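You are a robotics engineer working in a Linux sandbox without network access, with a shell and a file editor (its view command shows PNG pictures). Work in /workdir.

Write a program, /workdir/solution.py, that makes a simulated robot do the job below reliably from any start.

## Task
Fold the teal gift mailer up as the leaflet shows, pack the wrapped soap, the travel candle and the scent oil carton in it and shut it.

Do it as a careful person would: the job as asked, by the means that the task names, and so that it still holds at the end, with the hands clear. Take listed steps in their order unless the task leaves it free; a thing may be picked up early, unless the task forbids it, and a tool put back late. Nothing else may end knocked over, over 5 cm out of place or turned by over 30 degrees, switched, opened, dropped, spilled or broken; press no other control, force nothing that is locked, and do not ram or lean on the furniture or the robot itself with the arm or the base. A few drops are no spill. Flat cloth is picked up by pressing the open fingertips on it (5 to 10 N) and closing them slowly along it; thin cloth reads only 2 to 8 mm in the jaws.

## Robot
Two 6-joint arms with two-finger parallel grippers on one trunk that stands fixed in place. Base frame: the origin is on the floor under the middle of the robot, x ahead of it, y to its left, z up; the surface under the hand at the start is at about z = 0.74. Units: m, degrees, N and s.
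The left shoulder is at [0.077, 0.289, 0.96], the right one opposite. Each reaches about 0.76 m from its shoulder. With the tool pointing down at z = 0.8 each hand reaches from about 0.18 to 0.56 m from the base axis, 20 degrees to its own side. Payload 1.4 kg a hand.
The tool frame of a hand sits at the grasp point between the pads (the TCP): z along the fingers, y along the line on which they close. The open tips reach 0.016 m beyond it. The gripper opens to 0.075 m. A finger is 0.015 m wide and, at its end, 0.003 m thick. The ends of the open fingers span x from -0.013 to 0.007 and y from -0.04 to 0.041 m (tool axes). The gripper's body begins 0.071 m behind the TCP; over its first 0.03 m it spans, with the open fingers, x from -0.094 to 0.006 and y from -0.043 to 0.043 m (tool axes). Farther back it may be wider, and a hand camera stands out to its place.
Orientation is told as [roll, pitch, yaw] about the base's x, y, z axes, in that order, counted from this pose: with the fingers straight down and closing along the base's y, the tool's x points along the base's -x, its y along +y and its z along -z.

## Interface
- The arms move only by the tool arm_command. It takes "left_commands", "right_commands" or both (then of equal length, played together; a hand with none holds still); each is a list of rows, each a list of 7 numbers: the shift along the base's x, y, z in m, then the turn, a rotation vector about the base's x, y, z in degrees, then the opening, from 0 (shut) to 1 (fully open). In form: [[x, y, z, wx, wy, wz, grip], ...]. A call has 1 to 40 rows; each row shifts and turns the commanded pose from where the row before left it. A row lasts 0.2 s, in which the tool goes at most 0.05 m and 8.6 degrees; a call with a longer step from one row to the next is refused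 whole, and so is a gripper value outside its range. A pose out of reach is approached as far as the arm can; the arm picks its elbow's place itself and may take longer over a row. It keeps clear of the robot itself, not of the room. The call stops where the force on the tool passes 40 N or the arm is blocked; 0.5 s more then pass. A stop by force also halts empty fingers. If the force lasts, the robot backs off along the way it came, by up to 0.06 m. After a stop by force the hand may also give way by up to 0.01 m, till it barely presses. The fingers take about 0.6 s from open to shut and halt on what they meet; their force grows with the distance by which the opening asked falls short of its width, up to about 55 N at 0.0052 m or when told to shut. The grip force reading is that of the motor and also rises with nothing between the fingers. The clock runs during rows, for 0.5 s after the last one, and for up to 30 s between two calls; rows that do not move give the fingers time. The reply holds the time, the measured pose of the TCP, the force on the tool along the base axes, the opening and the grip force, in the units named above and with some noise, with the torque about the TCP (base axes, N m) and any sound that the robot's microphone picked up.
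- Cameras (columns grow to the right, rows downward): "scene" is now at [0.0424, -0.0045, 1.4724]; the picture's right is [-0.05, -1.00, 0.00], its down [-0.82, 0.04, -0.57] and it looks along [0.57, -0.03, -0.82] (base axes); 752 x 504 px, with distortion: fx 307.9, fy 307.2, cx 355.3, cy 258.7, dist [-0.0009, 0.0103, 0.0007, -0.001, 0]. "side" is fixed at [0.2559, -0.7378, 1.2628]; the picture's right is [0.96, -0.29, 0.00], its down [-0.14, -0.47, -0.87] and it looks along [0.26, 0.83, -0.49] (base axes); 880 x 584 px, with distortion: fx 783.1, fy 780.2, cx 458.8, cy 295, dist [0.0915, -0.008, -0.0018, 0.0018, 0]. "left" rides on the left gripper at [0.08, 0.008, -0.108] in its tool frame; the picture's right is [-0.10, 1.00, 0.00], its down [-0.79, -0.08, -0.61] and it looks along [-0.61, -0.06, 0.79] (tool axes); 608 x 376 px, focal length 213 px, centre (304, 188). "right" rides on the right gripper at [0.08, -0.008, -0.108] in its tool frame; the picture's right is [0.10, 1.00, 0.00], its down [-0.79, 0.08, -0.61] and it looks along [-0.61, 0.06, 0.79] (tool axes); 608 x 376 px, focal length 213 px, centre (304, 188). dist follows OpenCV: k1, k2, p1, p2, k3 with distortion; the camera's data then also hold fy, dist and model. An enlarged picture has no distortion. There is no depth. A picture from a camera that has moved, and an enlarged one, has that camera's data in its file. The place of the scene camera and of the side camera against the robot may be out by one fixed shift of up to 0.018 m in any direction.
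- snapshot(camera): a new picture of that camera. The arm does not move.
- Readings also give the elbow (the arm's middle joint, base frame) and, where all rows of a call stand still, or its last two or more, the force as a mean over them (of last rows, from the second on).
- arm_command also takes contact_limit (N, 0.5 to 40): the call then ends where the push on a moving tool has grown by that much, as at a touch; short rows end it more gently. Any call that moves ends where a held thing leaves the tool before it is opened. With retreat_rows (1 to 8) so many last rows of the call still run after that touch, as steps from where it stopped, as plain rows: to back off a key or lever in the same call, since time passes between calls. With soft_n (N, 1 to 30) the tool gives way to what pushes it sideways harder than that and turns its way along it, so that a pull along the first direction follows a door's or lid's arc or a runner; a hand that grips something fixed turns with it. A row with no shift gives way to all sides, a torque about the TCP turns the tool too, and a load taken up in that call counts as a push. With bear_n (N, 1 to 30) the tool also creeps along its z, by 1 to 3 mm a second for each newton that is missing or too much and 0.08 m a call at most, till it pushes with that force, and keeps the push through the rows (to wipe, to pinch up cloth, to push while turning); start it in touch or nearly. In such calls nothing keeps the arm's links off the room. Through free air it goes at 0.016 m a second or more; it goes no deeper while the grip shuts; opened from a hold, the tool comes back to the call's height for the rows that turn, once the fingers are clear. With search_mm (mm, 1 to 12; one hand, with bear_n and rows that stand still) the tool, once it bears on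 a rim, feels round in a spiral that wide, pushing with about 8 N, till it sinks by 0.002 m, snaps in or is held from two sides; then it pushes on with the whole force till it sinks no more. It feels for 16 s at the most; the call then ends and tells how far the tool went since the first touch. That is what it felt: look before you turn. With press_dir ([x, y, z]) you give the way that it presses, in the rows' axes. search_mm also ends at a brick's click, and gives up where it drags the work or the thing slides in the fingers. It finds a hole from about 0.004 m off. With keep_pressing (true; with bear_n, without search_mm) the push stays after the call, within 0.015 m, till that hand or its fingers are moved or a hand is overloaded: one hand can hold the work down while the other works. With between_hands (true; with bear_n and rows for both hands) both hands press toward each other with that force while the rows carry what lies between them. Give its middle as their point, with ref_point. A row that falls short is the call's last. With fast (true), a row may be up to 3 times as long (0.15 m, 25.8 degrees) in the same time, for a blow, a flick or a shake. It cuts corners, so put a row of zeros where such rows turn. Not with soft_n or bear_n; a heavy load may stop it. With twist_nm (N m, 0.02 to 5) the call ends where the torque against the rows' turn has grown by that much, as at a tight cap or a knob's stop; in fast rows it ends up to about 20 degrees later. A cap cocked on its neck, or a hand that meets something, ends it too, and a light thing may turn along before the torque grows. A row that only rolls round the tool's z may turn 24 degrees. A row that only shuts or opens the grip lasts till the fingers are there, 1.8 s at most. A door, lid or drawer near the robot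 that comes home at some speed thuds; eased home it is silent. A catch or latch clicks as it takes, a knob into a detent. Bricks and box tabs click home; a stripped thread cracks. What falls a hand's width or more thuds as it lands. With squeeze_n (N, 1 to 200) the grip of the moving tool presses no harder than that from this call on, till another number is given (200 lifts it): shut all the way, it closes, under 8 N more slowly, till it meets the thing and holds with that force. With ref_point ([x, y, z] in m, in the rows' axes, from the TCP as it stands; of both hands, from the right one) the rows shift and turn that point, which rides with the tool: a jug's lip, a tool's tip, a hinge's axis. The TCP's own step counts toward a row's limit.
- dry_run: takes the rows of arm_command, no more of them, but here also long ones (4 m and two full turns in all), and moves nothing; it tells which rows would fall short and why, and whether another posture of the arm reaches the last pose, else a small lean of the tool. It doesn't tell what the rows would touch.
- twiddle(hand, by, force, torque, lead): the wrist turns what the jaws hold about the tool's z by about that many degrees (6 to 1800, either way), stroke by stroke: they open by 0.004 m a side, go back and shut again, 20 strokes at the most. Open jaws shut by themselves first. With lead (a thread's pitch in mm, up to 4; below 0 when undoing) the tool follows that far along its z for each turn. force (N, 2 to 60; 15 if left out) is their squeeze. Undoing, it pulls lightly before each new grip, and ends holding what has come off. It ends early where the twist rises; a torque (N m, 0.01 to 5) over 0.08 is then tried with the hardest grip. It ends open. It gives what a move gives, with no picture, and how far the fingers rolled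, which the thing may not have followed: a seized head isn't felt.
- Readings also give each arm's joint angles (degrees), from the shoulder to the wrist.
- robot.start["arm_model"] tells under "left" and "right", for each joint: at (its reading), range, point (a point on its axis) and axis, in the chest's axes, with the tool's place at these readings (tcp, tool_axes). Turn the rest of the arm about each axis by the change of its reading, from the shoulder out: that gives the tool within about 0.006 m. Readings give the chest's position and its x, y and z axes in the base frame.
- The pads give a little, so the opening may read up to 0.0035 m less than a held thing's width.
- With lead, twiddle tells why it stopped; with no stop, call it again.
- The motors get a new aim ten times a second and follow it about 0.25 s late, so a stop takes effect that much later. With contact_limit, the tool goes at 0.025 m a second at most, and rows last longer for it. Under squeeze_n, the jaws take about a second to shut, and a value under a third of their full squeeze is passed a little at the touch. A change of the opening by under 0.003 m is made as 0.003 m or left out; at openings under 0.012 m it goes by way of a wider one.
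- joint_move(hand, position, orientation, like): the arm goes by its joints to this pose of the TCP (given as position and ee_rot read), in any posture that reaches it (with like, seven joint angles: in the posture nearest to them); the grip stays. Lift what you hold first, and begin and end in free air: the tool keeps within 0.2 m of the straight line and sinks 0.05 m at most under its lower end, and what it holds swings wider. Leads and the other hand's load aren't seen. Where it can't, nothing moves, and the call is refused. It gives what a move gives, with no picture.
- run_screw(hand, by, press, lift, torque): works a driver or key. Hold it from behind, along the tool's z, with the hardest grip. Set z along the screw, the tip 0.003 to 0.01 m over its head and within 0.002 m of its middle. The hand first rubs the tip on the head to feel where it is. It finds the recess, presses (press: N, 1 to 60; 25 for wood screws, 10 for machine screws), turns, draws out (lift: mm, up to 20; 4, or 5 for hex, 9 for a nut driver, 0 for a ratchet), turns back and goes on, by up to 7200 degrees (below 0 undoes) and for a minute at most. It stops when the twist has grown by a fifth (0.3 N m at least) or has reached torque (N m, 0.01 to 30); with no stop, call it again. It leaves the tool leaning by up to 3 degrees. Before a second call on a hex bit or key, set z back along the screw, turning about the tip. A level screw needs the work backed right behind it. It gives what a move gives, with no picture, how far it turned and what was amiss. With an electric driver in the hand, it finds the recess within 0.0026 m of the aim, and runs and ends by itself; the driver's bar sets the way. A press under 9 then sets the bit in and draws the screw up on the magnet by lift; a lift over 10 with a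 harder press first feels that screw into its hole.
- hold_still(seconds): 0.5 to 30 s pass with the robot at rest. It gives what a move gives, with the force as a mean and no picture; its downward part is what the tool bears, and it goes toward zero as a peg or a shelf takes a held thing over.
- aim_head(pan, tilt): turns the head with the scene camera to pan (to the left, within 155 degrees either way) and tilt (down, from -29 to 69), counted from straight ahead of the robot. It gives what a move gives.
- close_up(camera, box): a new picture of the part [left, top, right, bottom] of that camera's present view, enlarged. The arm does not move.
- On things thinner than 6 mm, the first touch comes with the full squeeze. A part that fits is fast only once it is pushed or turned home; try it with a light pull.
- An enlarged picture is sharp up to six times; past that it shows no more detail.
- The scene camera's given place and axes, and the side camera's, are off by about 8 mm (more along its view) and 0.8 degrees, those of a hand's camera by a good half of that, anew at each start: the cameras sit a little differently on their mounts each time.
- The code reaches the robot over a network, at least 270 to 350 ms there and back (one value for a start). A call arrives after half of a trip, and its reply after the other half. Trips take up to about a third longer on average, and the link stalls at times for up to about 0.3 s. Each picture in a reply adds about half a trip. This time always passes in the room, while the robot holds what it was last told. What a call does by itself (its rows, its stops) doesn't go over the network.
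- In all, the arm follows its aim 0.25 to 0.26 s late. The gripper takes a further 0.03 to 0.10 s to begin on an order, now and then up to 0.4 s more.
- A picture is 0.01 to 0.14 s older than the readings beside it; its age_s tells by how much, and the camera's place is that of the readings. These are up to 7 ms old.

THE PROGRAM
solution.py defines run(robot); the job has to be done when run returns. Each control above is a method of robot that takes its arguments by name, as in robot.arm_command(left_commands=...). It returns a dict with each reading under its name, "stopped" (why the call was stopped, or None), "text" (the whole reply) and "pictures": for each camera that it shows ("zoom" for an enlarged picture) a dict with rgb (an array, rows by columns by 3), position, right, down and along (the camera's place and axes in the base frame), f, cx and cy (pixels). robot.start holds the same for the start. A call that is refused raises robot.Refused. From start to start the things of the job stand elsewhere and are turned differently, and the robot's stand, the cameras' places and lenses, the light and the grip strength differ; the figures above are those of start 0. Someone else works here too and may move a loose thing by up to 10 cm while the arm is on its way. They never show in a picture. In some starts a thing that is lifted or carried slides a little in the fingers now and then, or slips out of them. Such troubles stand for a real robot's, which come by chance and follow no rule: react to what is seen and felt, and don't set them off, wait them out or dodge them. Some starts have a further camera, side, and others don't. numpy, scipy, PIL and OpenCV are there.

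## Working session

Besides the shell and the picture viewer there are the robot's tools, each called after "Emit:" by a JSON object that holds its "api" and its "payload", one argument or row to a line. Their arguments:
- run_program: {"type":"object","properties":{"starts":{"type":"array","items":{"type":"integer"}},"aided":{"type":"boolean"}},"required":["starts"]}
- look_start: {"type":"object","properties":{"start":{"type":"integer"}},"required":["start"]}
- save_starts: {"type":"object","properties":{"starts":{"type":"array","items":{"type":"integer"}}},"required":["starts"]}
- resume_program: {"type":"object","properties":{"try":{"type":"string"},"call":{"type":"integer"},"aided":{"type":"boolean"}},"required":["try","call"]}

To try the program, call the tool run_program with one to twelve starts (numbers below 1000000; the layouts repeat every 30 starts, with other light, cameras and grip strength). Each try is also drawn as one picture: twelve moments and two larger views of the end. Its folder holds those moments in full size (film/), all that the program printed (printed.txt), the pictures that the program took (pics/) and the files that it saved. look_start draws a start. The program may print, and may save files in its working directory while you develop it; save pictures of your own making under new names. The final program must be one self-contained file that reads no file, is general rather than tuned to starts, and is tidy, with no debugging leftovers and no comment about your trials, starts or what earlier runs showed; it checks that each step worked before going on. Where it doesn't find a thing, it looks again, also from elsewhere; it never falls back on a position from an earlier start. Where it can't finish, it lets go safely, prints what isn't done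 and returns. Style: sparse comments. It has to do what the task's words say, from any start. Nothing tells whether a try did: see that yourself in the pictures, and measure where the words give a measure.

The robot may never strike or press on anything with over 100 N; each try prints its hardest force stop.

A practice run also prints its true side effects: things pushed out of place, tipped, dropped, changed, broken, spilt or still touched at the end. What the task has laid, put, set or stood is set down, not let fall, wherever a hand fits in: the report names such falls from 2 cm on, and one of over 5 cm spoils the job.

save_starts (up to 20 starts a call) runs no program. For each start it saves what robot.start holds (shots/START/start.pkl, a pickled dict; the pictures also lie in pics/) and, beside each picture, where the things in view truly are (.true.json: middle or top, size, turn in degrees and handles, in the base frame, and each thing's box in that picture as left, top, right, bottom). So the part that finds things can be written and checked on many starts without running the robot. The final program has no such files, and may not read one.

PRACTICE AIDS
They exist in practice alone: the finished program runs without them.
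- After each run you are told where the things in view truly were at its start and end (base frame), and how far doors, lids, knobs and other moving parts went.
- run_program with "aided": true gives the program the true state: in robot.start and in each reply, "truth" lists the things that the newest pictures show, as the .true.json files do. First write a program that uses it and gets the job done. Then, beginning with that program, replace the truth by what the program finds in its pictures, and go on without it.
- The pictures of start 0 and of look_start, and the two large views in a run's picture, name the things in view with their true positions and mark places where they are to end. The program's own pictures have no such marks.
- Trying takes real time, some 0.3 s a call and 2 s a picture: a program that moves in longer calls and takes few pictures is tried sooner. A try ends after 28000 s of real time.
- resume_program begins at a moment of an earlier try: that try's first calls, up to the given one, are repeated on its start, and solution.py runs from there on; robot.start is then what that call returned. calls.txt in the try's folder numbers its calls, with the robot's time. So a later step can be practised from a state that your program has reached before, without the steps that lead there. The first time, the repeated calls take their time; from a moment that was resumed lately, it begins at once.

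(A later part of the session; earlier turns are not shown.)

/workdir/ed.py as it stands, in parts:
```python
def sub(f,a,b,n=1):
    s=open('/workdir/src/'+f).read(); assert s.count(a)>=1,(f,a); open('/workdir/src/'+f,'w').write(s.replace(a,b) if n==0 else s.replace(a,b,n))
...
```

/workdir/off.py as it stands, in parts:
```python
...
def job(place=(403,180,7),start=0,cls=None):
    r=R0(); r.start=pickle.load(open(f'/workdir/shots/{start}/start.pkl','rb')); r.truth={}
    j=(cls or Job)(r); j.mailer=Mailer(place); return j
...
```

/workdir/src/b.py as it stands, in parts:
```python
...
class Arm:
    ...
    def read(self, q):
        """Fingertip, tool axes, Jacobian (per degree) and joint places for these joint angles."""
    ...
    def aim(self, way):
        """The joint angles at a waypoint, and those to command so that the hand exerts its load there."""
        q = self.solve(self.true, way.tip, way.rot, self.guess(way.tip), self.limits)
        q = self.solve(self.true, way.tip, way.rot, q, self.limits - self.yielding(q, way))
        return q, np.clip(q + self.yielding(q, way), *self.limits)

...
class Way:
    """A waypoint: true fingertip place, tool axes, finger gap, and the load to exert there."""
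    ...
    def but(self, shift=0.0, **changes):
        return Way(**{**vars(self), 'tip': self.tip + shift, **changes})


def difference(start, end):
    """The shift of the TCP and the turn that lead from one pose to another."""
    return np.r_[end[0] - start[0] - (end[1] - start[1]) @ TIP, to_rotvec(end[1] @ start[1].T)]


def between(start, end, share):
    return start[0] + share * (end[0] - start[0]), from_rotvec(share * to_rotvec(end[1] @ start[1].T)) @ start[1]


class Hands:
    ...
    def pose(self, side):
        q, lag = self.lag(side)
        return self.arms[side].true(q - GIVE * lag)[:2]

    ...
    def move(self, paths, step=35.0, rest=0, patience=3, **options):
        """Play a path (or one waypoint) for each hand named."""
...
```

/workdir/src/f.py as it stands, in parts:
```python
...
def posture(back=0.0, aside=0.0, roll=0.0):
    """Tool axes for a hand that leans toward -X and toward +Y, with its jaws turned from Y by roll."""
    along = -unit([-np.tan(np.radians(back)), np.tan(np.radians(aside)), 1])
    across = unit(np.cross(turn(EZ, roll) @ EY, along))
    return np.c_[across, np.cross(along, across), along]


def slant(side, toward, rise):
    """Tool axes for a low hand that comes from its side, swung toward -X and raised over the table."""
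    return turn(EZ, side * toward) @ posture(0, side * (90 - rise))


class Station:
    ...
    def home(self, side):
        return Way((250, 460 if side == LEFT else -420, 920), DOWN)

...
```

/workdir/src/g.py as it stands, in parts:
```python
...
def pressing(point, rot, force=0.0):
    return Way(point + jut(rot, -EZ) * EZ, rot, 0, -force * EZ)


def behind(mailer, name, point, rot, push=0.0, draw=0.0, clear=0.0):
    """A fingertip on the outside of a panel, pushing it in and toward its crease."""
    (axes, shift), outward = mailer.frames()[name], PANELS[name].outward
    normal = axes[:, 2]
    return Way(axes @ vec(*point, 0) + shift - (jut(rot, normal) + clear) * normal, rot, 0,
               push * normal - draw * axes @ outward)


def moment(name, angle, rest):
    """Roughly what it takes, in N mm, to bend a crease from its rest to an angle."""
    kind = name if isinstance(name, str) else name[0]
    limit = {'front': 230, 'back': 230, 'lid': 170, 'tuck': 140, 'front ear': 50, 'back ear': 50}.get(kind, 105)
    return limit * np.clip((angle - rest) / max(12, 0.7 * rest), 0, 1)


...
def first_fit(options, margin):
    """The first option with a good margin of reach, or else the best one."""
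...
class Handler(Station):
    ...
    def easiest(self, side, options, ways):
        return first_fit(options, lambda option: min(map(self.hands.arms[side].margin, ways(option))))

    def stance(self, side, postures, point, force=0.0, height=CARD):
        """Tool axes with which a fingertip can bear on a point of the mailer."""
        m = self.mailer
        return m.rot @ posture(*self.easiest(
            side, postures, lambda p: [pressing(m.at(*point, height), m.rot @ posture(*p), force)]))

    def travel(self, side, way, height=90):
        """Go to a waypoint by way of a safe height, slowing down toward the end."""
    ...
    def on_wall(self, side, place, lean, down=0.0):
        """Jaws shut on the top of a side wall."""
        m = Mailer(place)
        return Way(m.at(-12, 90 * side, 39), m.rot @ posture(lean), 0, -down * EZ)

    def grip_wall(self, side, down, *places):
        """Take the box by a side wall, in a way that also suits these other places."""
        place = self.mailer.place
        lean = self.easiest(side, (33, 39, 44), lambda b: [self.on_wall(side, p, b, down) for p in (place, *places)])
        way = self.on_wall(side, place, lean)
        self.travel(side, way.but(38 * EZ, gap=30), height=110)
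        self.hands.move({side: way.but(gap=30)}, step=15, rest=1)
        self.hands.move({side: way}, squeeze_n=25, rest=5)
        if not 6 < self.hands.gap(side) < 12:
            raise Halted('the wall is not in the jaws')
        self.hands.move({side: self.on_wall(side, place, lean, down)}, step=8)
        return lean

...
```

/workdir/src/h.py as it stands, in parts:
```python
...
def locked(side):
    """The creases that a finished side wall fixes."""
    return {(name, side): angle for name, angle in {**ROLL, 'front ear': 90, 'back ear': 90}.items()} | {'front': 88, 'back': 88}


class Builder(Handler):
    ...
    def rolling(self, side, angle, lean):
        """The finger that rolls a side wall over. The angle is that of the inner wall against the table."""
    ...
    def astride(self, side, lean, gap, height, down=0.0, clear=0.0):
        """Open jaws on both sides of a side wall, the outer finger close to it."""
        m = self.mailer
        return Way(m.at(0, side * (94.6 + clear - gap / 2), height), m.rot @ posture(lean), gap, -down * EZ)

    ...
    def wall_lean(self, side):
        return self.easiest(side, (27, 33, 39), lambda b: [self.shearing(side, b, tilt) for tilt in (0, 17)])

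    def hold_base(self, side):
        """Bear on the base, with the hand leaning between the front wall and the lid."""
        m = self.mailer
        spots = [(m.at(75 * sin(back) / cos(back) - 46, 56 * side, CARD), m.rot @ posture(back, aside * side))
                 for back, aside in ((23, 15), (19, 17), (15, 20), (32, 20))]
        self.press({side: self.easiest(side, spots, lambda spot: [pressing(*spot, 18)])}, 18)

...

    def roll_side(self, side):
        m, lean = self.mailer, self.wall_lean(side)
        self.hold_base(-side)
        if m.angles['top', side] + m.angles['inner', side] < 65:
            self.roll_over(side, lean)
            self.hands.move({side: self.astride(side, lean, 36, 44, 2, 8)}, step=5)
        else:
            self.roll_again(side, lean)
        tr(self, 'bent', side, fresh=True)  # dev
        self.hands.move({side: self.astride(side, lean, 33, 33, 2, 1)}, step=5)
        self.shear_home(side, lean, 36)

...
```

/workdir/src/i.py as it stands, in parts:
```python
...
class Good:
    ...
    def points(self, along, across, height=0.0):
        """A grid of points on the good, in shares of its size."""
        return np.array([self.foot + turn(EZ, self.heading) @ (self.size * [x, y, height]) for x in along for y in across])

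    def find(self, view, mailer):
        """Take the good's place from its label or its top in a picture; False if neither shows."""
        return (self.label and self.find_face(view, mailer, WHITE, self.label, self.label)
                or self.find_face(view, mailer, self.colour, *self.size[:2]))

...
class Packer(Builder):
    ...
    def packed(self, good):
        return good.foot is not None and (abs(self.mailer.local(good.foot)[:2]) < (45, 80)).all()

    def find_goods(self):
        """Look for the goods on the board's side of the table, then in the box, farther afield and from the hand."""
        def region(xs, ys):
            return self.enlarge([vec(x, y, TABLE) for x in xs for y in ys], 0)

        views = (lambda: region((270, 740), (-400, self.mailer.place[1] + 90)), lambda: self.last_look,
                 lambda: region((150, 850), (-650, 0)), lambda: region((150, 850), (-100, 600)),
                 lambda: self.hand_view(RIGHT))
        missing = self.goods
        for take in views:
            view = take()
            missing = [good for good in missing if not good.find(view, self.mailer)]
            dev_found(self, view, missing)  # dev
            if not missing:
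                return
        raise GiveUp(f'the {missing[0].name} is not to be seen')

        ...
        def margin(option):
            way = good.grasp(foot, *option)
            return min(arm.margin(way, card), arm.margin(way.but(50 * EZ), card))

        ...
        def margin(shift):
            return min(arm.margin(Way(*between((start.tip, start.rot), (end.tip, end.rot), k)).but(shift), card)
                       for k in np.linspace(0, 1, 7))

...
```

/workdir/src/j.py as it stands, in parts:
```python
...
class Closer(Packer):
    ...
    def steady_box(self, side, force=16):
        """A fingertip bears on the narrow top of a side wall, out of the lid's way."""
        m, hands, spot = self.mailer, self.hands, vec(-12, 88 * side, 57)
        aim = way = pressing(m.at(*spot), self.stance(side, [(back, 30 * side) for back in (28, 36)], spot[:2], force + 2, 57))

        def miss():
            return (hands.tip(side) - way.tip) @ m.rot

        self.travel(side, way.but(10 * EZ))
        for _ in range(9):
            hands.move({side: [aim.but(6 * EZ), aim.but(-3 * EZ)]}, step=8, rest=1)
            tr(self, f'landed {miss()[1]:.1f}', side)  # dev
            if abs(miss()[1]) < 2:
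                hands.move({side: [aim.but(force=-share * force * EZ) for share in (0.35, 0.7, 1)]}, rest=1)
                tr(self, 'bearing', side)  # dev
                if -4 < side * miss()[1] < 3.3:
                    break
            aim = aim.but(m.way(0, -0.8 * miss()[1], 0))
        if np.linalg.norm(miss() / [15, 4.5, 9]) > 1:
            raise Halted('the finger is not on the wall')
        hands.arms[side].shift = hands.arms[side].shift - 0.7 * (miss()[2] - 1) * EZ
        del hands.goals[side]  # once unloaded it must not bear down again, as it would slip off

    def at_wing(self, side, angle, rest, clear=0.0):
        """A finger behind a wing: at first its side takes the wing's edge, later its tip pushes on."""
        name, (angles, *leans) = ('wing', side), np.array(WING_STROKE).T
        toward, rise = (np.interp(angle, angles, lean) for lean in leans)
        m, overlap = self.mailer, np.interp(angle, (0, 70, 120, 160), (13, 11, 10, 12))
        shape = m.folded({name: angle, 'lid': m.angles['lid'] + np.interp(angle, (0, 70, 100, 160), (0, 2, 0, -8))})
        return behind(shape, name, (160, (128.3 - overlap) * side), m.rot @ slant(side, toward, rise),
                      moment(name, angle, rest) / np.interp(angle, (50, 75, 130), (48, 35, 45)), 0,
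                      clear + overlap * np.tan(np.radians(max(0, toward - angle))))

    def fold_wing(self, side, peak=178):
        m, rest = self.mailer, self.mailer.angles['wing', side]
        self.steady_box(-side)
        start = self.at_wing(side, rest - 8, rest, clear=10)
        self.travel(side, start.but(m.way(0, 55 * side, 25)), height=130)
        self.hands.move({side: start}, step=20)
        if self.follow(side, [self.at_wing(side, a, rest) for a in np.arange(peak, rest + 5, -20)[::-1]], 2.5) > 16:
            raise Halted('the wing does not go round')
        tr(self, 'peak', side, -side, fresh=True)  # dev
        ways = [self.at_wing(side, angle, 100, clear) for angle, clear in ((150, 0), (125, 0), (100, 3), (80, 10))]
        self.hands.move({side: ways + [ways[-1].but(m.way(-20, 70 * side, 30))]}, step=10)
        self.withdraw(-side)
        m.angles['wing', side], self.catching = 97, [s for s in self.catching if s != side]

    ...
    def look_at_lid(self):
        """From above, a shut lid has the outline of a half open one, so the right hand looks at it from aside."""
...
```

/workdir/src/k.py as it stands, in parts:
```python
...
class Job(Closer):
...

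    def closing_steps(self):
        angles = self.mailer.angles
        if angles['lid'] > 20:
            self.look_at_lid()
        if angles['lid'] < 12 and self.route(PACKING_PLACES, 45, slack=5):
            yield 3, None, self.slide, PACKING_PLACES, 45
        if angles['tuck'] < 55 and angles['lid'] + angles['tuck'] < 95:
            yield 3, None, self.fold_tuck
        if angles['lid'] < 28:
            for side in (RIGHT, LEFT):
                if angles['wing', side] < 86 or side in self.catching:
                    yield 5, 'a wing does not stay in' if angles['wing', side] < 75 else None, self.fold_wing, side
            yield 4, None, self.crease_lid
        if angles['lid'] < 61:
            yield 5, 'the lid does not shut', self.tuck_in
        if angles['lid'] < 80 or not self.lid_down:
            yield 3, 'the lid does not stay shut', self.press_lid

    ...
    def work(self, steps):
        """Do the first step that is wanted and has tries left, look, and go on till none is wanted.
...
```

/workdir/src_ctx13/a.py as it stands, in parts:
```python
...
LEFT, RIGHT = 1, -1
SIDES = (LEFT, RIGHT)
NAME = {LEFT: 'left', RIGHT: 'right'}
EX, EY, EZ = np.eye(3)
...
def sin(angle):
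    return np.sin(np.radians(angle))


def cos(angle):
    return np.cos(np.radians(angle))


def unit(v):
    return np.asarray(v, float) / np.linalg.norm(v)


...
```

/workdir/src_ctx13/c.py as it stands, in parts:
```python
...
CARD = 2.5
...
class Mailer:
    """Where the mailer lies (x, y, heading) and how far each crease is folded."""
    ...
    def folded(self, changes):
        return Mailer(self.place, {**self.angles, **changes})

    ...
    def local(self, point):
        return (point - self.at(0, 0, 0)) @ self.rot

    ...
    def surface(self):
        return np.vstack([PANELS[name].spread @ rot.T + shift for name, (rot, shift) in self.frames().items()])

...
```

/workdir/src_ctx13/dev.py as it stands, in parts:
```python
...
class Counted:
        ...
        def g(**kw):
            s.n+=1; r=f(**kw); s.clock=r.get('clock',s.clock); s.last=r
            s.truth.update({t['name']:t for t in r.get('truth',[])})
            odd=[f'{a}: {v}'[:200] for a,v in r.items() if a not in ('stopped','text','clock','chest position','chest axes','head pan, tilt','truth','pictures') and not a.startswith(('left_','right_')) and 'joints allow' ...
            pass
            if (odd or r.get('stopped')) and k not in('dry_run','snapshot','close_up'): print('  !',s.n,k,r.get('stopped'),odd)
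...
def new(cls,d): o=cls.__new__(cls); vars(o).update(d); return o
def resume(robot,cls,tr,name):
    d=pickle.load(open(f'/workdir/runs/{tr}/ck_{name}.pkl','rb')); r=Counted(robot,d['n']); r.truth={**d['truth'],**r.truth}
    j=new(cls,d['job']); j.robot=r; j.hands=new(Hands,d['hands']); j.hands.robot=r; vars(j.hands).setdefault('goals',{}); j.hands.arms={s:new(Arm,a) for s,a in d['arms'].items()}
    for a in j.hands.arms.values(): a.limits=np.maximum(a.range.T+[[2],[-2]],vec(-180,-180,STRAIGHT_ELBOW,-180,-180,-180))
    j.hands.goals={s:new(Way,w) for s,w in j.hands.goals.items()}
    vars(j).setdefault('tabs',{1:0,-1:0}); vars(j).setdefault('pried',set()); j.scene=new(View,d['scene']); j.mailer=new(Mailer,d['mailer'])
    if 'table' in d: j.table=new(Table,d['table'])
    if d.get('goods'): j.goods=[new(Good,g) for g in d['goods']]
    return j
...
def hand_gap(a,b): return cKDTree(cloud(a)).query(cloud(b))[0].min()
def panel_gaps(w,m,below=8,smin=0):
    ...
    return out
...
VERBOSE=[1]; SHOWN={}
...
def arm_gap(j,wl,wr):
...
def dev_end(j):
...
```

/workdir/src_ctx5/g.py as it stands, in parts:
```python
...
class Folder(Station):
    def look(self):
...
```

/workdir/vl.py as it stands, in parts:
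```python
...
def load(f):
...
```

View /workdir/pics/m.png

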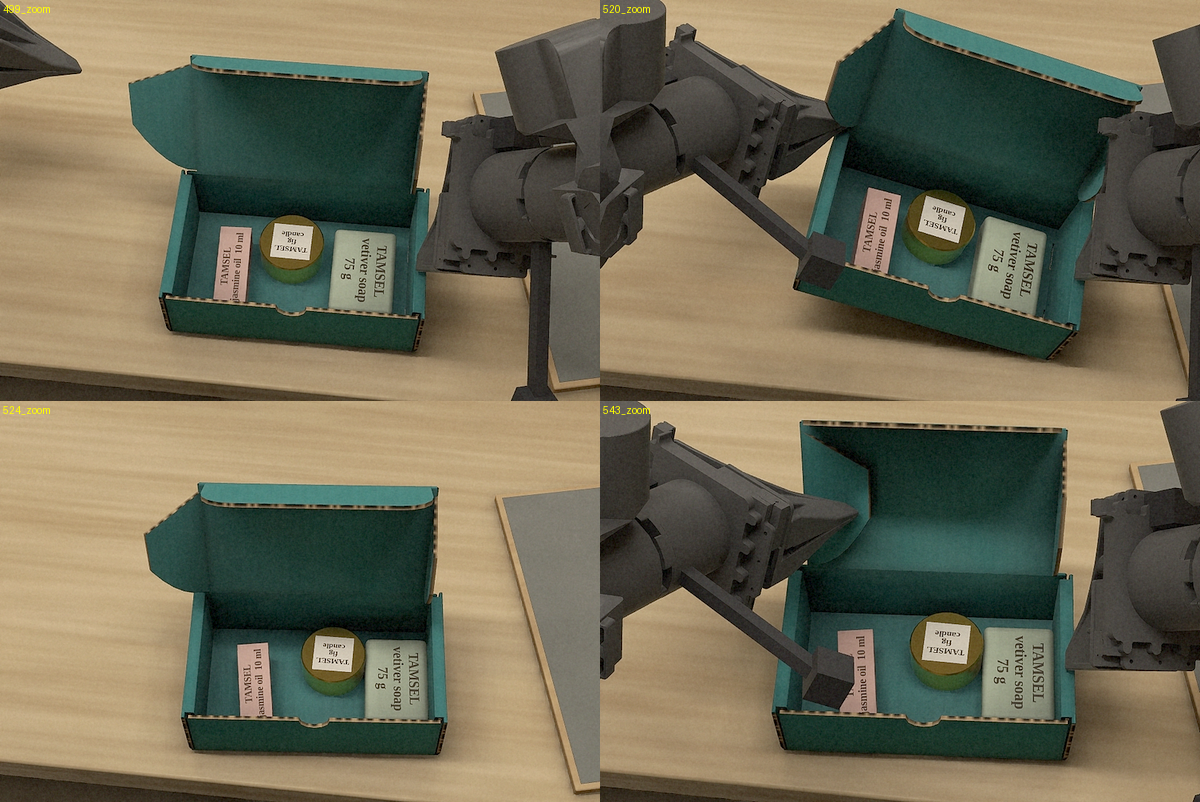

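```bash
cd /workdir && cp -r src src_ctx14
python3 - <<'E'
from ed import *
sub('g.py',"""        return Way(m.at(-12, 90 * side, 39), m.rot @ posture(lean), 0, -down * EZ)""","""        return Way(m.at(-19, 90 * side, 39), m.rot @ posture(lean), 0, -down * EZ)""")
sub('g.py',"""        place = self.mailer.place
        lean = self.easiest(side, (33, 39, 44), lambda b:""","""        place, leans = self.mailer.place, (33, 39, 44) if self.mailer.angles['wing', side] < 45 else (40, 45)
        lean = self.easiest(side, leans, lambda b:""")
sub('h.py',"""    def roll_side(self, side):
        m, lean = self.mailer, self.wall_lean(side)
        self.hold_base(-side)
""","""    def flatten_wing(self, side):
        \"\"\"Bend a wing back, out of the way of the rising side panel.\"\"\"
        m, name = self.mailer, ('wing', side)
        rest = max(12, m.angles[name])

        def at(angle, push=0.0, clear=0.0):
            shape = m.folded({name: angle, 'lid': m.angles['lid'] - 3 * push})
            return behind(shape, name, (168, 116 * side), m.rot @ slant(side, 70, 35), -push, 0, -clear)

        start = at(rest, clear=25)
        self.travel(side, start.but(-40 * start.rot[:, 2]), height=140)
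        self.hands.move({side: [start] + [at(a, 2.4) for a in np.linspace(rest, -0.6 * rest - 4, 5)]}, step=10, rest=2)
        tr(self, 'wing', side, fresh=True)  # dev
        away = at(rest / 2, clear=15)
        self.hands.move({side: [away, away.but(-50 * away.rot[:, 2]), away.but(m.way(-70, 90 * side, 25))]}, step=20)
        m.angles[name] = 0

    def roll_side(self, side):
        m, lean = self.mailer, self.wall_lean(side)
        self.hold_base(-side)
        if m.angles['wing', side] > (2 if self.tabs[-side] else 25):
            self.flatten_wing(side)
""")
sub('j.py',"""        return behind(shape, name, (160, (128.3 - overlap) * side), m.rot @ slant(side, toward, rise),
                      moment(name, angle, rest) / np.interp(angle, (50, 75, 130), (48, 35, 45)), 0,
                      clear + overlap * np.tan(np.radians(max(0, toward - angle))))
""","""        push = moment(name, angle, rest) / np.interp(angle, (50, 75, 130), (48, 35, 45))
        slope = np.tan(np.radians(max(0, toward - angle)))
        way = behind(shape, name, (160, (128.3 - overlap) * side), m.rot @ slant(side, toward, rise),
                     push, 0.8 * slope * push, clear + overlap * slope)
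        return way.but(force=way.force - 0.3 * push * sin(angle) * EZ)
""")
sub('j.py',"""        self.steady_box(-side)
        start = self.at_wing(""","""        self.grip_wall(-side, 14)
        start = self.at_wing(""")
sub('j.py',"[15, 4.5, 9]","[15, 4.5, 12]")
sub('j.py',"0.7 * (miss()[2] - 1)","0.85 * (miss()[2] - 1)")
sub('i.py',"""    def find_goods(self):""","""    def in_the_way(self, good):
        \"\"\"Whether a packed good lies where a wing or the tuck flap has to come down.\"\"\"
        share = 0.36 if good.round else 0.5
        corners = self.mailer.local(good.points((-share, share), (-share, share)))
        return abs(corners[:, 1]).max() > 78.5 or corners[:, 0].min() < -46

    def shift_home(self, good):
        \"\"\"Draw a good in the box to its place, with a fingertip on its top.\"\"\"
        m, card = self.mailer, self.mailer.surface()
        shift = m.at(*good.slot, CARD) - good.foot
        top = good.foot + good.size[2] * EZ + m.way(-4, 0, 0)
        rot = m.rot @ posture(first_fit((30, 36, 42), lambda lean: self.hands.arms[RIGHT].margin(
            pressing(top, m.rot @ posture(lean)), card)))
        self.travel(RIGHT, pressing(top, rot).but(m.way(-45, -110, 75)), height=100)
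        self.hands.move({RIGHT: [pressing(top, rot).but(m.way(*step)) for step in ((-45, 0, 75), (-8, 0, 20), (0, 0, 6))]},
                        step=15, rest=1)
        self.hands.move({RIGHT: [pressing(top - 2 * EZ, rot), pressing(top, rot, 4)]}, step=6)
        tr(self, 'on top', RIGHT)  # dev
        ways = [pressing(top + share * shift, rot, 4) for share in (0.3, 0.65, 1)]
        self.hands.move({RIGHT: [way.but(force=way.force + 1.8 * unit(shift)) for way in ways]}, step=4, rest=2)
        tr(self, 'drawn', RIGHT)  # dev
        way = Way(*self.hands.pose(RIGHT))
        self.hands.move({RIGHT: [way] + [way.but(m.way(*step)) for step in ((0, 0, 15), (-45, 0, 75), (-45, -110, 75))]},
                        step=15)

    def find_goods(self):""")
sub('k.py',"""    def closing_steps(self):
        angles = self.mailer.angles
        if angles['lid'] > 20:
            self.look_at_lid()
""","""    def closing_steps(self):
        angles = self.mailer.angles
        if angles['lid'] > 20:
            self.look_at_lid()
        for good in self.goods if angles['lid'] < 12 else ():
            if good.find(self.last_look, self.mailer) and self.packed(good) and self.in_the_way(good):
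                yield 3, None, self.shift_home, good
""")
sub('dev.py',"def resume(robot,cls,tr,name):\n","""def pick_ck(robot,cks):
    def t(c):
        tr,name=c.split(':'); n=pickle.load(open(f'/workdir/runs/{tr}/ck_{name}.pkl','rb'))['n']
        return abs([float(l.split()[1]) for l in open(f'/workdir/runs/{tr}/calls.txt') if l.split()[0]==str(n)][0]-robot.start['clock'])
    return min(cks.split(),key=t).split(':')
def resume(robot,cls,tr,name):
""")
E
cat > rr.sh <<'E'
# usage: sh rr.sh "TRY:CK TRY:CK ..." 'setup' 'steps'
sh mk.sh <<F
def run(robot):
    j=resume(robot,Job,*pick_ck(robot,'$1'))
    $2
    try: j.look(j.mailer); ${3:-j.work(j.folding_steps); j.work(j.packing_steps); j.work(j.closing_steps)}
    except GiveUp as e: print('GIVEUP',e)
    except Stop: return
    dev_end(j)
F
E
cat off.py | head -40; sed -n 1,30p t27.py
```

```text
import glob
for f in sorted(glob.glob('/workdir/src/?.py'))+['/workdir/src/dev.py']: exec(open(f).read())
class R0: pass
def job(place=(403,180,7),start=0,cls=None):
    r=R0(); r.start=pickle.load(open(f'/workdir/shots/{start}/start.pkl','rb')); r.truth={}
    j=(cls or Job)(r); j.mailer=Mailer(place); return j
def low(w): return round(cloud(w)[-(cloud(w)-w.tip)@w.rot[:,2]>20][:,2].min()-TABLE)
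PL=((406,188,8),(430,240,5),(400,280,5),(400,90,5))
def depth(w,m,name,sign=1):
    R,t=m.frames()[name]; p=PANELS[name]; L=(cloud(w)-t)@R; ins=(L[:,:2]@p.normals.T-p.limits).max(1)<0
    z=L[ins,2] if sign>0 else CARD-L[ins,2]
    z=z[z<40]
    return round(float(z.max())) if len(z) else -99
def review(j,side,fn,angles,state,name,places=PL,below=6):
    """fn(m,angle)->(mailer, Way)"""
    for a in angles:
        mg=[]
        for p in places:
            j.mailer=Mailer(p).folded(state); mm,w=fn(j.mailer,a); mg.append(round(j.hands.arms[side].margin(w)))
        g=panel_gaps(w,mm,below,12); g.pop(short(name),None)
        print(f'   {a}: {mg} low {low(w)} in {depth(w,mm,name)}',g)
def search(j,sides,fn,angles,state,backs,asides,rolls,places=PL,top=4,ignore=()):
    """fn(m,side,angle,rot)->(mailer,name,Way)"""
    for a in angles:
        res=[]
        for b in backs:
            for s in asides:
                for r in rolls:
                    side=sides[0]; m=Mailer(places[0]).folded(state); mm,name,w=fn(m,side,a,m.rot@posture(b,side*s,side*r))
                    g=panel_gaps(w,mm,20,14); [g.pop(short(n),None) for n in (name,*ignore)]
                    cl=min([v[0] for v in g.values()]+[20,low(w)]); d=depth(w,mm,name)
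                    if cl<1 or d>14: continue
                    mg=99
                    for side in sides:
                        for p in places:
                            if mg<0: break
                            m=Mailer(p).folded(state); w=fn(m,side,a,m.rot@posture(b,side*s,side*r))[2]; mg=min(mg,j.hands.arms[side].margin(w))
                    res.append((round(min(mg/1.5,cl,16-d)),(b,s,r),round(mg),round(cl),d))
        res.sort(key=lambda t:-t[0]); print(a,res[:top])
from off import *
def at(m,name,stroke,angle,rest,clear=0.0):
    side=name[1]; angles,*leans=np.array(stroke).T
    back, aside, roll = (np.interp(angle, angles, lean) for lean in leans)
    point = (71 * np.sign(PANELS[name].outline[0, 0]), 126 * side)
    return behind(m.folded({name: angle}), name, point, m.rot @ posture(back, side * aside, side * roll), moment(name, angle, rest) / 36, 0, clear)
j=job()
for stroke,clear,app in ((FRONT_STROKE,10,(0,45,45)),(FRONT_STROKE,18,(-8,45,45)),([(-70,25,12,-30)]+FRONT_STROKE,16,(-10,35,50)),([(-70,22,20,-40)]+FRONT_STROKE,16,(-10,35,50)),([(-70,15,15,-60)]+FRONT_STROKE,16,(-10,35,50))):
  print(stroke[0],clear,app)
  for rest in(-53,-29,-18):
    out=[]
    for side in SIDES:
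        name=('front ear',side); mg=[];
        for p in ((424,130,3),(400,230,12),(413,90,5)):
            m=Mailer(p).folded({'front':84,'back':86,name:rest,('back ear',side):45})
            s=at(m,name,stroke,min(rest,75)-8,rest,clear)
            path=[s.but(k*m.way(app[0],app[1]*side,app[2])) for k in np.linspace(1,0,8)]
            mg.append(round(min(j.hands.arms[side].margin(w) for w in (path[0],path[-1]))))
        g=min(panel_gaps(w,m,40).get(short(name),(40,0)) for w in path)
        d=[panel_gaps(at(m,name,stroke,a,rest),m.folded({name:a}),20,14).get(short(name),(20,))[0] for a in (rest,rest+15,rest+30)]
        out.append(f'{mg} gap{g} shaft{d}')
    print('   ',rest,*out)
```

```bash
cd /workdir && cat > rec.py <<'E'
from off import *
VERBOSE[0]=0
def record(j,fn,below=10,smin=12,every=1):
    """Run fn with ideal hands; print margin, panel gaps and hand gap for the waypoints."""
    h=j.hands; cur={s:j.home(s) for s in SIDES}; log=[]
    def move(paths,**k):
        for s,p in paths.items():
            for w in (p if isinstance(p,list) else [p]):
                for f in (0.5,1):
                    t,r=between((cur[s].tip,cur[s].rot),(w.tip,w.rot),f); log.append((s,w.but(tip=t,rot=r),cur[-s],f))
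                cur[s]=w; h.gaps[s]=w.gap
    h.move=move; h.pose=lambda s:(cur[s].tip,cur[s].rot); h.tip=lambda s:cur[s].tip; h.trim=lambda s:0; h.gap=lambda s:9.0; j.untouched=False
    m=j.mailer.folded({}); fn()
    worst=min((round(h.arms[s].margin(w)),i) for i,(s,w,o,f) in enumerate(log) if f==1)
    gaps={}
    for i,(s,w,o,f) in enumerate(log):
        for k,v in panel_gaps(w,m,below,smin).items(): gaps[NAME[s][0]+k]=min(gaps.get(NAME[s][0]+k,(99,)),(*v,i))
    hg=min((round(hand_gap(w,o)),i) for i,(s,w,o,f) in enumerate(log[::2]))
    print('  margin',worst,'hands',hg,'of',len(log),gaps)
    return log
BOX={**locked(LEFT),**locked(RIGHT),'front':89,'back':90}
E
cat > t30.py <<'E'
from rec import *
for p in ((424,90,2),(405,70,7),(430,200,5),(395,95,5)):
    print(p)
    j=job(p); j.mailer=j.mailer.folded({**locked(RIGHT),('front ear',1):87,('back ear',1):90,('inner',1):14,('wing',1):11})
    record(j,lambda:(j.hold_base(RIGHT),j.flatten_wing(LEFT)))
    for side in SIDES:
        j=job(p); j.mailer=j.mailer.folded({**BOX,'lid':-10,'tuck':66,('wing',-side):92*(side==1)})
        j.follow=lambda s,ways,*a,**k:(j.hands.move({s:ways}),0)[1]
        record(j,lambda:j.fold_wing(side))
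    for k,y in ((1,-61),(2,70)):
        j=job(p); j.mailer=j.mailer.folded({**BOX,'lid':-10,'tuck':66,('wing',-1):92,('wing',1):92}); g=j.goods[k]; g.foot=j.mailer.at(-5,y,CARD); g.heading=p[2]
        record(j,lambda:j.shift_home(g))
E
python3 t30.py
```

```text
(424, 90, 2)
  margin (16, 41) hands (98, 17) of 42 {'rRto': (0.0, 54, 10), 'rRin': (0.0, 54, 10), 'rRfrea': (0.0, 59, 16), 'rRou': (0.0, 64, 13), 'rfront': (7.8, 60, 13), 'rbase': (7.8, 12, 13), 'lLwi': (0.0, 12, 28)}
  margin (14, 17) hands (68, 21) of 64 {'rfront': (6.8, 34, 13), 'rRfrea': (0.0, 12, 14), 'rRou': (0.0, 12, 14), 'rRto': (0.0, 12, 14), 'rRin': (0.0, 12, 14), 'lLwi': (0.0, 15, 26), 'llid': (0.0, 12, 43)}
  margin (13, 17) hands (70, 21) of 64 {'lLfrea': (0.0, 12, 14), 'lLou': (0.0, 12, 14), 'lLto': (0.0, 12, 14), 'lLin': (0.0, 12, 14), 'rRwi': (0.0, 15, 26), 'rlid': (0.0, 12, 43)}
  margin (18, 5) hands (336, 10) of 28 {'rfront': (4.8, 50, 11), 'rRto': (6.1, 54, 11), 'rRin': (6.5, 54, 11), 'rRwi': (9.5, 70, 15)}
  margin (15, 5) hands (221, 3) of 28 {'rLto': (0.4, 44, 11), 'rLin': (0.5, 44, 11), 'rLfrea': (4.7, 44, 11), 'rLou': (5.9, 50, 11), 'rfront': (6.3, 50, 11)}
(405, 70, 7)
  margin (4, 41) hands (98, 17) of 42 {'rRto': (0.0, 54, 10), 'rRin': (0.0, 54, 10), 'rRfrea': (0.0, 59, 16), 'rRou': (0.0, 64, 13), 'rfront': (7.8, 60, 13), 'rbase': (7.8, 12, 13), 'lLwi': (0.0, 12, 28)}
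  margin (8, 17) hands (68, 21) of 64 {'rfront': (6.8, 34, 13), 'rRfrea': (0.0, 12, 14), 'rRou': (0.0, 12, 14), 'rRto': (0.0, 12, 14), 'rRin': (0.0, 12, 14), 'lLwi': (0.0, 15, 26), 'llid': (0.0, 12, 43)}
   posture  2.0
  margin (2, 17) hands (70, 21) of 64 {'lLfrea': (0.0, 12, 14), 'lLou': (0.0, 12, 14), 'lLto': (0.0, 12, 14), 'lLin': (0.0, 12, 14), 'rRwi': (0.0, 15, 26), 'rlid': (0.0, 12, 43)}
  margin (11, 25) hands (357, 12) of 28 {'rfront': (4.8, 50, 11), 'rRto': (6.1, 54, 11), 'rRin': (6.5, 54, 11), 'rRwi': (9.5, 70, 15)}
  margin (4, 5) hands (242, 3) of 28 {'rLto': (0.4, 44, 11), 'rLin': (0.5, 44, 11), 'rLfrea': (4.7, 44, 11), 'rLou': (5.9, 50, 11), 'rfront': (6.3, 50, 11)}
(430, 200, 5)
  margin (21, 1) hands (98, 17) of 42 {'rRto': (0.0, 54, 10), 'rRin': (0.0, 54, 10), 'rRfrea': (0.0, 59, 16), 'rRou': (0.0, 64, 13), 'rfront': (7.8, 60, 13), 'rbase': (7.8, 12, 13), 'lLwi': (0.0, 12, 28)}
  margin (21, 1) hands (68, 21) of 64 {'rfront': (6.8, 34, 13), 'rRfrea': (0.0, 12, 14), 'rRou': (0.0, 12, 14), 'rRto': (0.0, 12, 14), 'rRin': (0.0, 12, 14), 'lLwi': (0.0, 15, 26), 'llid': (0.0, 15, 43)}
  margin (11, 17) hands (70, 21) of 64 {'lLfrea': (0.0, 12, 14), 'lLou': (0.0, 12, 14), 'lLto': (0.0, 14, 14), 'lLin': (0.0, 12, 14), 'rRwi': (0.0, 15, 26), 'rlid': (0.0, 12, 43)}
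  margin (21, 1) hands (231, 12) of 28 {'rfront': (4.8, 50, 11), 'rRto': (6.1, 54, 11), 'rRin': (6.5, 54, 11), 'rRwi': (9.5, 69, 15)}
   posture  -16.5
  margin (-17, 9) hands (118, 3) of 28 {'rLto': (0.4, 44, 11), 'rLin': (0.5, 44, 11), 'rLfrea': (4.7, 44, 11), 'rLou': (5.9, 50, 11), 'rfront': (6.3, 50, 11)}
(395, 95, 5)
  margin (8, 41) hands (98, 17) of 42 {'rRto': (0.0, 54, 10), 'rRin': (0.0, 54, 10), 'rRfrea': (0.0, 59, 16), 'rRou': (0.0, 64, 13), 'rfront': (7.8, 60, 13), 'rbase': (7.8, 12, 13), 'lLwi': (0.0, 12, 28)}
  margin (3, 17) hands (68, 21) of 64 {'rfront': (6.8, 34, 13), 'rRfrea': (0.0, 12, 14), 'rRou': (0.0, 12, 14), 'rRto': (0.0, 12, 14), 'rRin': (0.0, 12, 14), 'lLwi': (0.0, 15, 26), 'llid': (0.0, 12, 43)}
   posture  -2.7
  margin (-3, 17) hands (70, 21) of 64 {'lLfrea': (0.0, 12, 14), 'lLou': (0.0, 12, 14), 'lLto': (0.0, 14, 14), 'lLin': (0.0, 12, 14), 'rRwi': (0.0, 15, 26), 'rlid': (0.0, 12, 43)}
  margin (5, 5) hands (330, 12) of 28 {'rfront': (4.8, 50, 11), 'rRto': (6.1, 54, 11), 'rRin': (6.5, 54, 11), 'rRwi': (9.5, 69, 15)}
  margin (0, 5) hands (216, 3) of 28 {'rLto': (0.4, 44, 11), 'rLin': (0.5, 44, 11), 'rLfrea': (4.7, 44, 11), 'rLou': (5.9, 50, 11), 'rfront': (6.3, 50, 11)}
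```

```bash
cd /workdir && python3 - <<'E'
import re,glob
for r in sorted(glob.glob('runs/08[12]_start*')):
    L=open(r+'/printed.txt').read().split('\n'); out=[]
    for name in ('== roll_side-1','== roll_side1'):
        ii=[i for i,l in enumerate(L) if l.startswith(name)]
        if not ii: continue
        i=ii[0]; lk=[l for l in L[:i] if l.startswith('  look')][-1]
        a=[[float(x) for x in s.split()] for s in re.findall(r'\[([-\d. ]+)\]',lk)[:2]]
        ro=[l for l in L[i:i+9] if l.startswith('  rolled')]
        if not ro: continue
        b=[float(x) for x in re.findall(r'\[([-\d. ]+)\]',ro[0])[-1].split()]
        out.append([round(b[k]-a[0][k]+a[1][k]) for k in range(3)])
    print(r[5:],out)
E
```

```text
081_start62 [[0, 0, 1], [-2, -15, 1]]
081_start64 [[0, 0, 1], [-4, -14, 1]]
081_start65 [[1, 1, 0], [-2, -14, 2]]
081_start66 [[0, 0, 0]]
081_start68 [[1, 1, 0], [-1, -10, 1]]
081_start72 [[0, 0, 0], [-1, -12, 1]]
081_start73 [[1, 1, 1], [-1, -11, 1]]
081_start74 [[1, 0, 0], [0, -9, 1]]
081_start76 []
081_start83 [[1, 1, 1]]
081_start84 [[0, 0, 0], [-2, -14, 2]]
081_start85 [[0, 0, 0], [-3, -14, 1]]
082_start100 [[0, 1, 0], [-3, -10, 1]]
082_start105 [[0, 0, 0], [-1, -7, 1]]
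082_start107 [[0, 0, 0], [-3, -19, 2]]
082_start108 [[0, 0, 0], [-1, -10, 2]]
082_start110 [[0, 0, 1], [-2, -16, 1]]
082_start116 [[0, 0, 0], [-2, -13, 2]]
082_start117 [[0, 1, 1], [-2, -12, 1]]
082_start118 [[0, 0, 0], [0, -12, 1]]
082_start119 [[1, 0, 1], [-1, -8, 1]]
082_start90 [[0, 1, 0], [0, -10, 1]]
082_start91 [[0, 0, 0], [-1, -9, 1]]
082_start97 [[0, 1, 0], [-2, -13, 1]]
```

```bash
cd /workdir && python3 - <<'E'
from ed import *
sub('g.py',"""        m = Mailer(place)
        return Way(m.at(-19, 90 * side, 39), m.rot @ posture(lean), 0, -down * EZ)""","""        m, along = Mailer(place), -12 if self.mailer.angles['wing', side] < 45 else -19
        return Way(m.at(along, 90 * side, 39), m.rot @ posture(lean), 0, -down * EZ)""")
sub('g.py',"(33, 39, 44) if self.mailer.angles['wing', side] < 45 else (40, 45)","(33, 39, 44, 27) if self.mailer.angles['wing', side] < 45 else (40, 45, 36)")
sub('h.py',"""        m = self.mailer
        spots = [(m.at(75 * sin(back) / cos(back) - 46, 56 * side, CARD)""","""        m, out = self.mailer, 35 if self.tabs[side] else 56
        spots = [(m.at(75 * sin(back) / cos(back) - 46, out * side, CARD)""")
sub('h.py',"away.but(m.way(-70, 90 * side, 25))","away.but(m.way(-40, 100 * side, 25))")
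E
cat > t31.py <<'E'
from rec import *
for p in ((424,90,2),(405,70,7),(430,200,5),(410,130,5)):
    j=job(p); j.tabs[RIGHT]=2; m=j.mailer=j.mailer.folded({**locked(RIGHT),('front ear',1):87,('back ear',1):90,('inner',1):14,('wing',1):0})
    hold=record(j,lambda:j.hold_base(RIGHT))[-1][1]; lean=j.wall_lean(LEFT)
    print(p,lean,[arm_gap(j,w,hold) for w in [j.rolling(LEFT,a,lean) for a in (110,150,170,195)]+[j.astride(LEFT,lean,32,21)]])
    j=job(p); m=j.mailer=j.mailer.folded({'front':85,'back':85,('inner',-1):14}); hold=record(j,lambda:j.hold_base(LEFT))[-1][1]; lean=j.wall_lean(RIGHT)
    print(p,lean,[arm_gap(j,hold,w) for w in [j.rolling(RIGHT,a,lean) for a in (110,150,170,195)]+[j.astride(RIGHT,lean,32,21)]])
E
python3 t31.py
```

```text
  margin (21, 1) hands (359, 2) of 18 {'rfront': (7.8, 60, 13), 'rRou': (5.1, 81, 13), 'rbase': (7.8, 12, 13), 'rRfrea': (9.8, 81, 13), 'rRto': (5.3, 81, 13), 'rRin': (7.0, 81, 13)}
(424, 90, 2) 27 ['104(4.9,3.0)/87/112', '68(3.9,3.0)/59/81', '38(3.9,3.0)/43/66', '32(3.9,3.0)/44/61', '10(3.9,3.0)/51/48']
  margin (21, 1) hands (513, 2) of 18 {'lbase': (7.8, 12, 13)}
(424, 90, 2) 27 ['151(3.9,4.9)/133/133', '92(3.9,3.0)/105/102', '61(3.9,3.0)/89/86', '55(3.9,3.0)/89/81', '33(3.9,3.0)/67/69']
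  margin (21, 1) hands (376, 2) of 18 {'rfront': (7.8, 60, 13), 'rRou': (5.1, 80, 13), 'rbase': (7.8, 12, 13), 'rRfrea': (9.8, 80, 13), 'rRto': (5.3, 80, 13), 'rRin': (7.0, 81, 13)}
(405, 70, 7) 27 ['111(4.9,3.0)/93/112', '64(3.9,3.0)/65/81', '33(3.9,3.0)/48/66', '27(3.9,3.0)/49/61', '6(3.9,3.0)/54/48']
  margin (8, 17) hands (488, 2) of 18 {'lbase': (7.8, 12, 13)}
(405, 70, 7) 27 ['141(3.9,4.9)/123/133', '91(3.9,3.0)/96/102', '60(3.9,3.0)/79/86', '54(3.9,3.0)/79/81', '31(3.9,3.0)/73/69']
  margin (17, 3) hands (257, 2) of 18 {'rfront': (7.8, 60, 13), 'rRou': (5.1, 81, 13), 'rbase': (7.8, 12, 13), 'rRfrea': (9.8, 81, 13), 'rRto': (5.3, 81, 13), 'rRin': (7.0, 81, 13)}
(430, 200, 5) 27 ['100(4.9,3.0)/83/112', '63(4.9,3.0)/55/81', '46(4.6,3.0)/39/66', '42(3.7,3.0)/40/61', '21(3.9,3.0)/46/48']
  margin (21, 1) hands (617, 2) of 18 {'lbase': (7.8, 12, 13)}
(430, 200, 5) 39 ['133(1.0,3.0)/138/131', '77(1.0,3.0)/108/100', '49(1.0,3.0)/79/86', '46(1.0,3.0)/74/80', '38(1.0,3.0)/55/69']
  margin (21, 1) hands (320, 2) of 18 {'rfront': (7.8, 60, 13), 'rRou': (5.1, 81, 13), 'rbase': (7.8, 12, 13), 'rRfrea': (9.8, 81, 13), 'rRto': (5.3, 81, 13), 'rRin': (7.0, 81, 13)}
(410, 130, 5) 27 ['103(4.9,3.0)/86/112', '67(4.9,3.0)/58/81', '39(3.9,3.0)/42/66', '33(3.9,3.0)/43/61', '11(3.9,3.0)/50/48']
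  margin (12, 17) hands (548, 2) of 18 {'lbase': (7.8, 12, 13)}
(410, 130, 5) 27 ['152(3.9,3.0)/135/133', '93(3.9,3.0)/107/102', '61(3.9,3.0)/91/86', '56(3.9,3.0)/90/81', '34(3.9,3.0)/66/69']
```

```bash
cd /workdir; grep -h 'out of reach\|refused' runs/0[4-8]*/printed.txt | sed -E 's/[0-9.]+/N/g' | cut -c1-260 | sort | uniq -c | sort -rn | head -8
```

```text
     15   ! N arm_command None ["left hand out of reach, approached as far as the arm can: row N (row N: the arm would meet the robot's body; short by N m and N degrees)"]
      8   ! N arm_command None ["right hand out of reach, approached as far as the arm can: row N (row N: the arm would meet the robot's body; short by N m and N degrees)"]
      5   ! N arm_command None ['right hand out of reach, approached as far as the arm can: row N (row N: the arm would meet the other arm; short by N m and N degrees)']
      1   ! N arm_command None ["right hand out of reach, approached as far as the arm can: row N (row N: the arm can't take that pose from this posture; short by N m and N degrees)"]
```

```bash
cd /workdir && sed -i 's/m, out = self.mailer, 35 if self.tabs/m, out = self.mailer, 40 if self.tabs/' src/h.py && cat >> src/dev.py <<'E'
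def probe(j,side,way,d):
    h=j.hands; a=h.arms[side]; poses=[h.told[side]]+[a.read(a.aim(w)[1])[:2] for w in [way.but(120*EZ-60*d),way.but(-60*d)]+[way.but(k*d) for k in range(0,60,5)]]
    rows=[[*(difference(p,q)/[1e3,1e3,1e3,1,1,1]).tolist(),float(way.gap/75)] for p,q in zip(poses,poses[1:])]
    print('PROBE',j.robot.dry_run(**{NAME[side]+'_commands':rows})['text'][:300])
E
sh rr.sh "082_start117:roll_side11 082_start110:roll_side11 082_start107:roll_side11" "pass" </dev/null; ls runs/082_start117/ck_*roll*; grep -n "name=key" src/dev.py
```

```text
built
runs/082_start117/ck_roll_side-1.pkl
runs/082_start117/ck_roll_side1.pkl
runs/082_start117/ck_roll_side2.pkl
runs/082_start117/ck_roll_side3.pkl
runs/082_start117/ck_roll_side4.pkl
runs/082_start117/ck_roll_side5.pkl
91:    name=key[0]+''.join(c for c in key[1][:24] if c.isalpha() or c=='-')[:8]+str(n)
```

```bash
cd /workdir && sh rr.sh "082_start117:roll_side1 082_start110:roll_side1 082_start107:roll_side1" "f=j.flatten_wing; j.flatten_wing=lambda s:(f(s),probe(j,s,j.astride(s,j.wall_lean(s),32,21),j.mailer.way(0,-1,0)))" </dev/null
```

```text
built
```

Emit:
{"api": "resume_program", "payload": {
  "try": "082_start117",
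  "call": 238,
  "aided": true
}}

```text
start 117: the program crashed; ended at 589 s after 1 calls; force stops 0; side effects: none; picture: runs/083_start117/film.png
truly, at the start (base frame, m): teal gift mailer middle [0.414, 0.242, 0.741], turned -69.0 degrees; wrapped soap middle [0.487, -0.105, 0.759], turned -62.0 degrees; teal gift mailer inside top [0.417, 0.243, 0.743], turned -69.0 degrees; travel candle middle [0.57, -0.071, 0.761], turned -65.0 degrees; scent oil carton middle [0.645, -0.029, 0.761], turned -70.0 degrees; teal gift mailer front wall middle [0.338, 0.213, 0.741], turned to 0.0 degrees (shut 90.0, open 0.0); teal gift mailer right front ear middle [0.379, 0.107, 0.741], turned to -0.0 degrees (shut 90.0, open 0.0); teal gift mailer left front ear middle [0.298, 0.319, 0.741], turned to -0.0 degrees (shut 90.0, open 0.0); teal gift mailer right outer wall middle [0.457, 0.128, 0.741], turned to -0.0 degrees (shut 90.0, open 0.0); teal gift mailer right wall top middle [0.468, 0.1, 0.741], turned to 0.0 degrees (shut 90.0, open 0.0); teal gift mailer right inner wall middle [0.479, 0.071, 0.741], turned to 0.0 degrees (shut 90.0, open 0.0); teal gift mailer left outer wall middle [0.371, 0.355, 0.741], turned to -0.0 degrees (shut 90.0, open 0.0); teal gift mailer back wall middle [0.49, 0.271, 0.741], turned to -0.0 degrees (shut 90.0, open 0.0); teal gift mailer left wall top middle [0.36, 0.383, 0.741], turned to 0.0 degrees (shut 90.0, open 0.0); teal gift mailer right back ear middle [0.529, 0.164, 0.741], turned to 0.0 degrees (shut 90.0, open 0.0); teal gift mailer left inner wall middle [0.349, 0.412, 0.741], turned to 0.0 degrees (shut 90.0, open 0.0)
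truly, at the end (base frame, m): teal gift mailer middle [0.418, 0.09, 0.741], turned -87.0 degrees; wrapped soap middle [0.487, -0.105, 0.759], turned -62.0 degrees; teal gift mailer inside top [0.422, 0.09, 0.743], turned -87.0 degrees; travel candle middle [0.57, -0.071, 0.761], turned -65.0 degrees; scent oil carton middle [0.645, -0.029, 0.761], turned -70.0 degrees; teal gift mailer left inner wall middle [0.41, 0.271, 0.748], turned to 14.1 degrees (shut 90.0, open 0.0); teal gift mailer left wall top middle [0.412, 0.241, 0.742], turned to 0.5 degrees (shut 90.0, open 0.0); teal gift mailer left front ear middle [0.383, 0.18, 0.768], turned to 86.3 degrees (shut 90.0, open 0.0); teal gift mailer left outer wall middle [0.413, 0.21, 0.742], turned to 0.0 degrees (shut 90.0, open 0.0); teal gift mailer left lid wing middle [0.466, 0.193, 0.85], turned to 11.7 degrees (shut 90.0, open 0.0); teal gift mailer left back ear middle [0.446, 0.18, 0.768], turned to 91.6 degrees (shut 90.0, open 0.0); teal gift mailer front wall middle [0.364, 0.087, 0.769], turned to 88.9 degrees (shut 90.0, open 0.0); teal gift mailer tuck flap middle [0.475, 0.092, 0.925], turned to -0.0 degrees (shut 90.0, open 0.0); teal gift mailer lid middle [0.474, 0.092, 0.849], turned to 0.8 degrees (shut 90.0, open 0.0)
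truly, parts that move: teal gift mailer front wall turns from 90 (shut) to 0 (open) degrees: 0 at the start, 0 to 151.5 on the way, 88.9 at the end; teal gift mailer right front ear turns from 90 (shut) to 0 (open) degrees: -0 at the start, -44.3 to 168.9 on the way, 89.5 at the end; teal gift mailer left front ear turns from 90 (shut) to 0 (open) degrees: -0 at the start, -44.3 to 151.8 on the way, 86.3 at the end; teal gift mailer right outer wall turns from 90 (shut) to 0 (open) degrees: -0 at the start, -0.1 to 90.5 on the way, 89.6 at the end; teal gift mailer right wall top turns from 90 (shut) to 0 (open) degrees: 0 at the start, -0.4 to 95.6 on the way, 79.4 at the end; teal gift mailer right inner wall turns from 90 (shut) to 0 (open) degrees: 0 at the start, 0 to 109 on the way, 99.8 at the end; teal gift mailer left outer wall turns from 90 (shut) to 0 (open) degrees: -0 at the start, -0.4 to 0.7 on the way, 0 at the end; teal gift mailer back wall turns from 90 (shut) to 0 (open) degrees: -0 at the start, -0.1 to 148.9 on the way, 88.5 at the end
  look 239 [432.2 105.8   2.8] 0.88/315 front=88 back=87 lid=3 Lfrea=87 Lbaea=92 Lto=6 Lin=10 Lwi=12 Rfrea=90 Rbaea=90 Rou=90 Rto=80 Rin=100 | off [14.2 15.8 -0.2] Lto 6!=0 Lin 10!=14
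Traceback (most recent call last):
  File "solution.py", line 2199, in run
    try: j.look(j.mailer); j.work(j.folding_steps); j.work(j.packing_steps); j.work(j.closing_steps)
                           ~~~~~~^^^^^^^^^^^^^^^^^
  File "solution.py", line 2023, in work
    dev_step(self, key, tries[key])  # dev
    ~~~~~~~~^^^^^^^^^^^^^^^^^^^^^^^
  File "solution.py", line 2140, in dev_step
    ck(j,name)
    ~~^^^^^^^^
  File "solution.py", line 2067, in ck
    pickle.dump(dict(n=j.robot.n,job=plain(j),hands={**plain(j.hands),'state':st,'goals':{s:vars(w) for s,w in j.hands.goals.items()}},arms={s:plain(a) for s,a in j.hands.arms.items()},scene=plain(j.scene),mailer=plain(j.mailer),table=plain(j.table),goods=[plain(g) for g in getattr(j,'goods',[])],truth=j.robot.truth),open(f'ck_{name}.pkl','wb'))
    ~~~~~~~~~~~^^^^^^^^^^^^^^^^^^^^^^^^^^^^^^^^^^^^^^^^^^^^^^^^^^^^^^^^^^^^^^^^^^^^^^^^^^^^^^^^^^^^^^^^^^^^^^^^^^^^^^^^^^^^^^^^^^^^^^^^^^^^^^^^^^^^^^^^^^^^^^^^^^^^^^^^^^^^^^^^^^^^^^^^^^^^^^^^^^^^^^^^^^^^^^^^^^^^^^^^^^^^^^^^^^^^^^^^^^^^^^^^^^^^^^^^^^^^^^^^^^^^^^^^^^^^^^^^^^^^^^^^^^^^^^^^^^^^^^^^^^^^^^^^^^^^^^^^^^^^^^^^^^^^^^^^^^^^^^^^^^^^^^^^^^^^
AttributeError: Can't get local object 'run.<locals>.<lambda>'
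```

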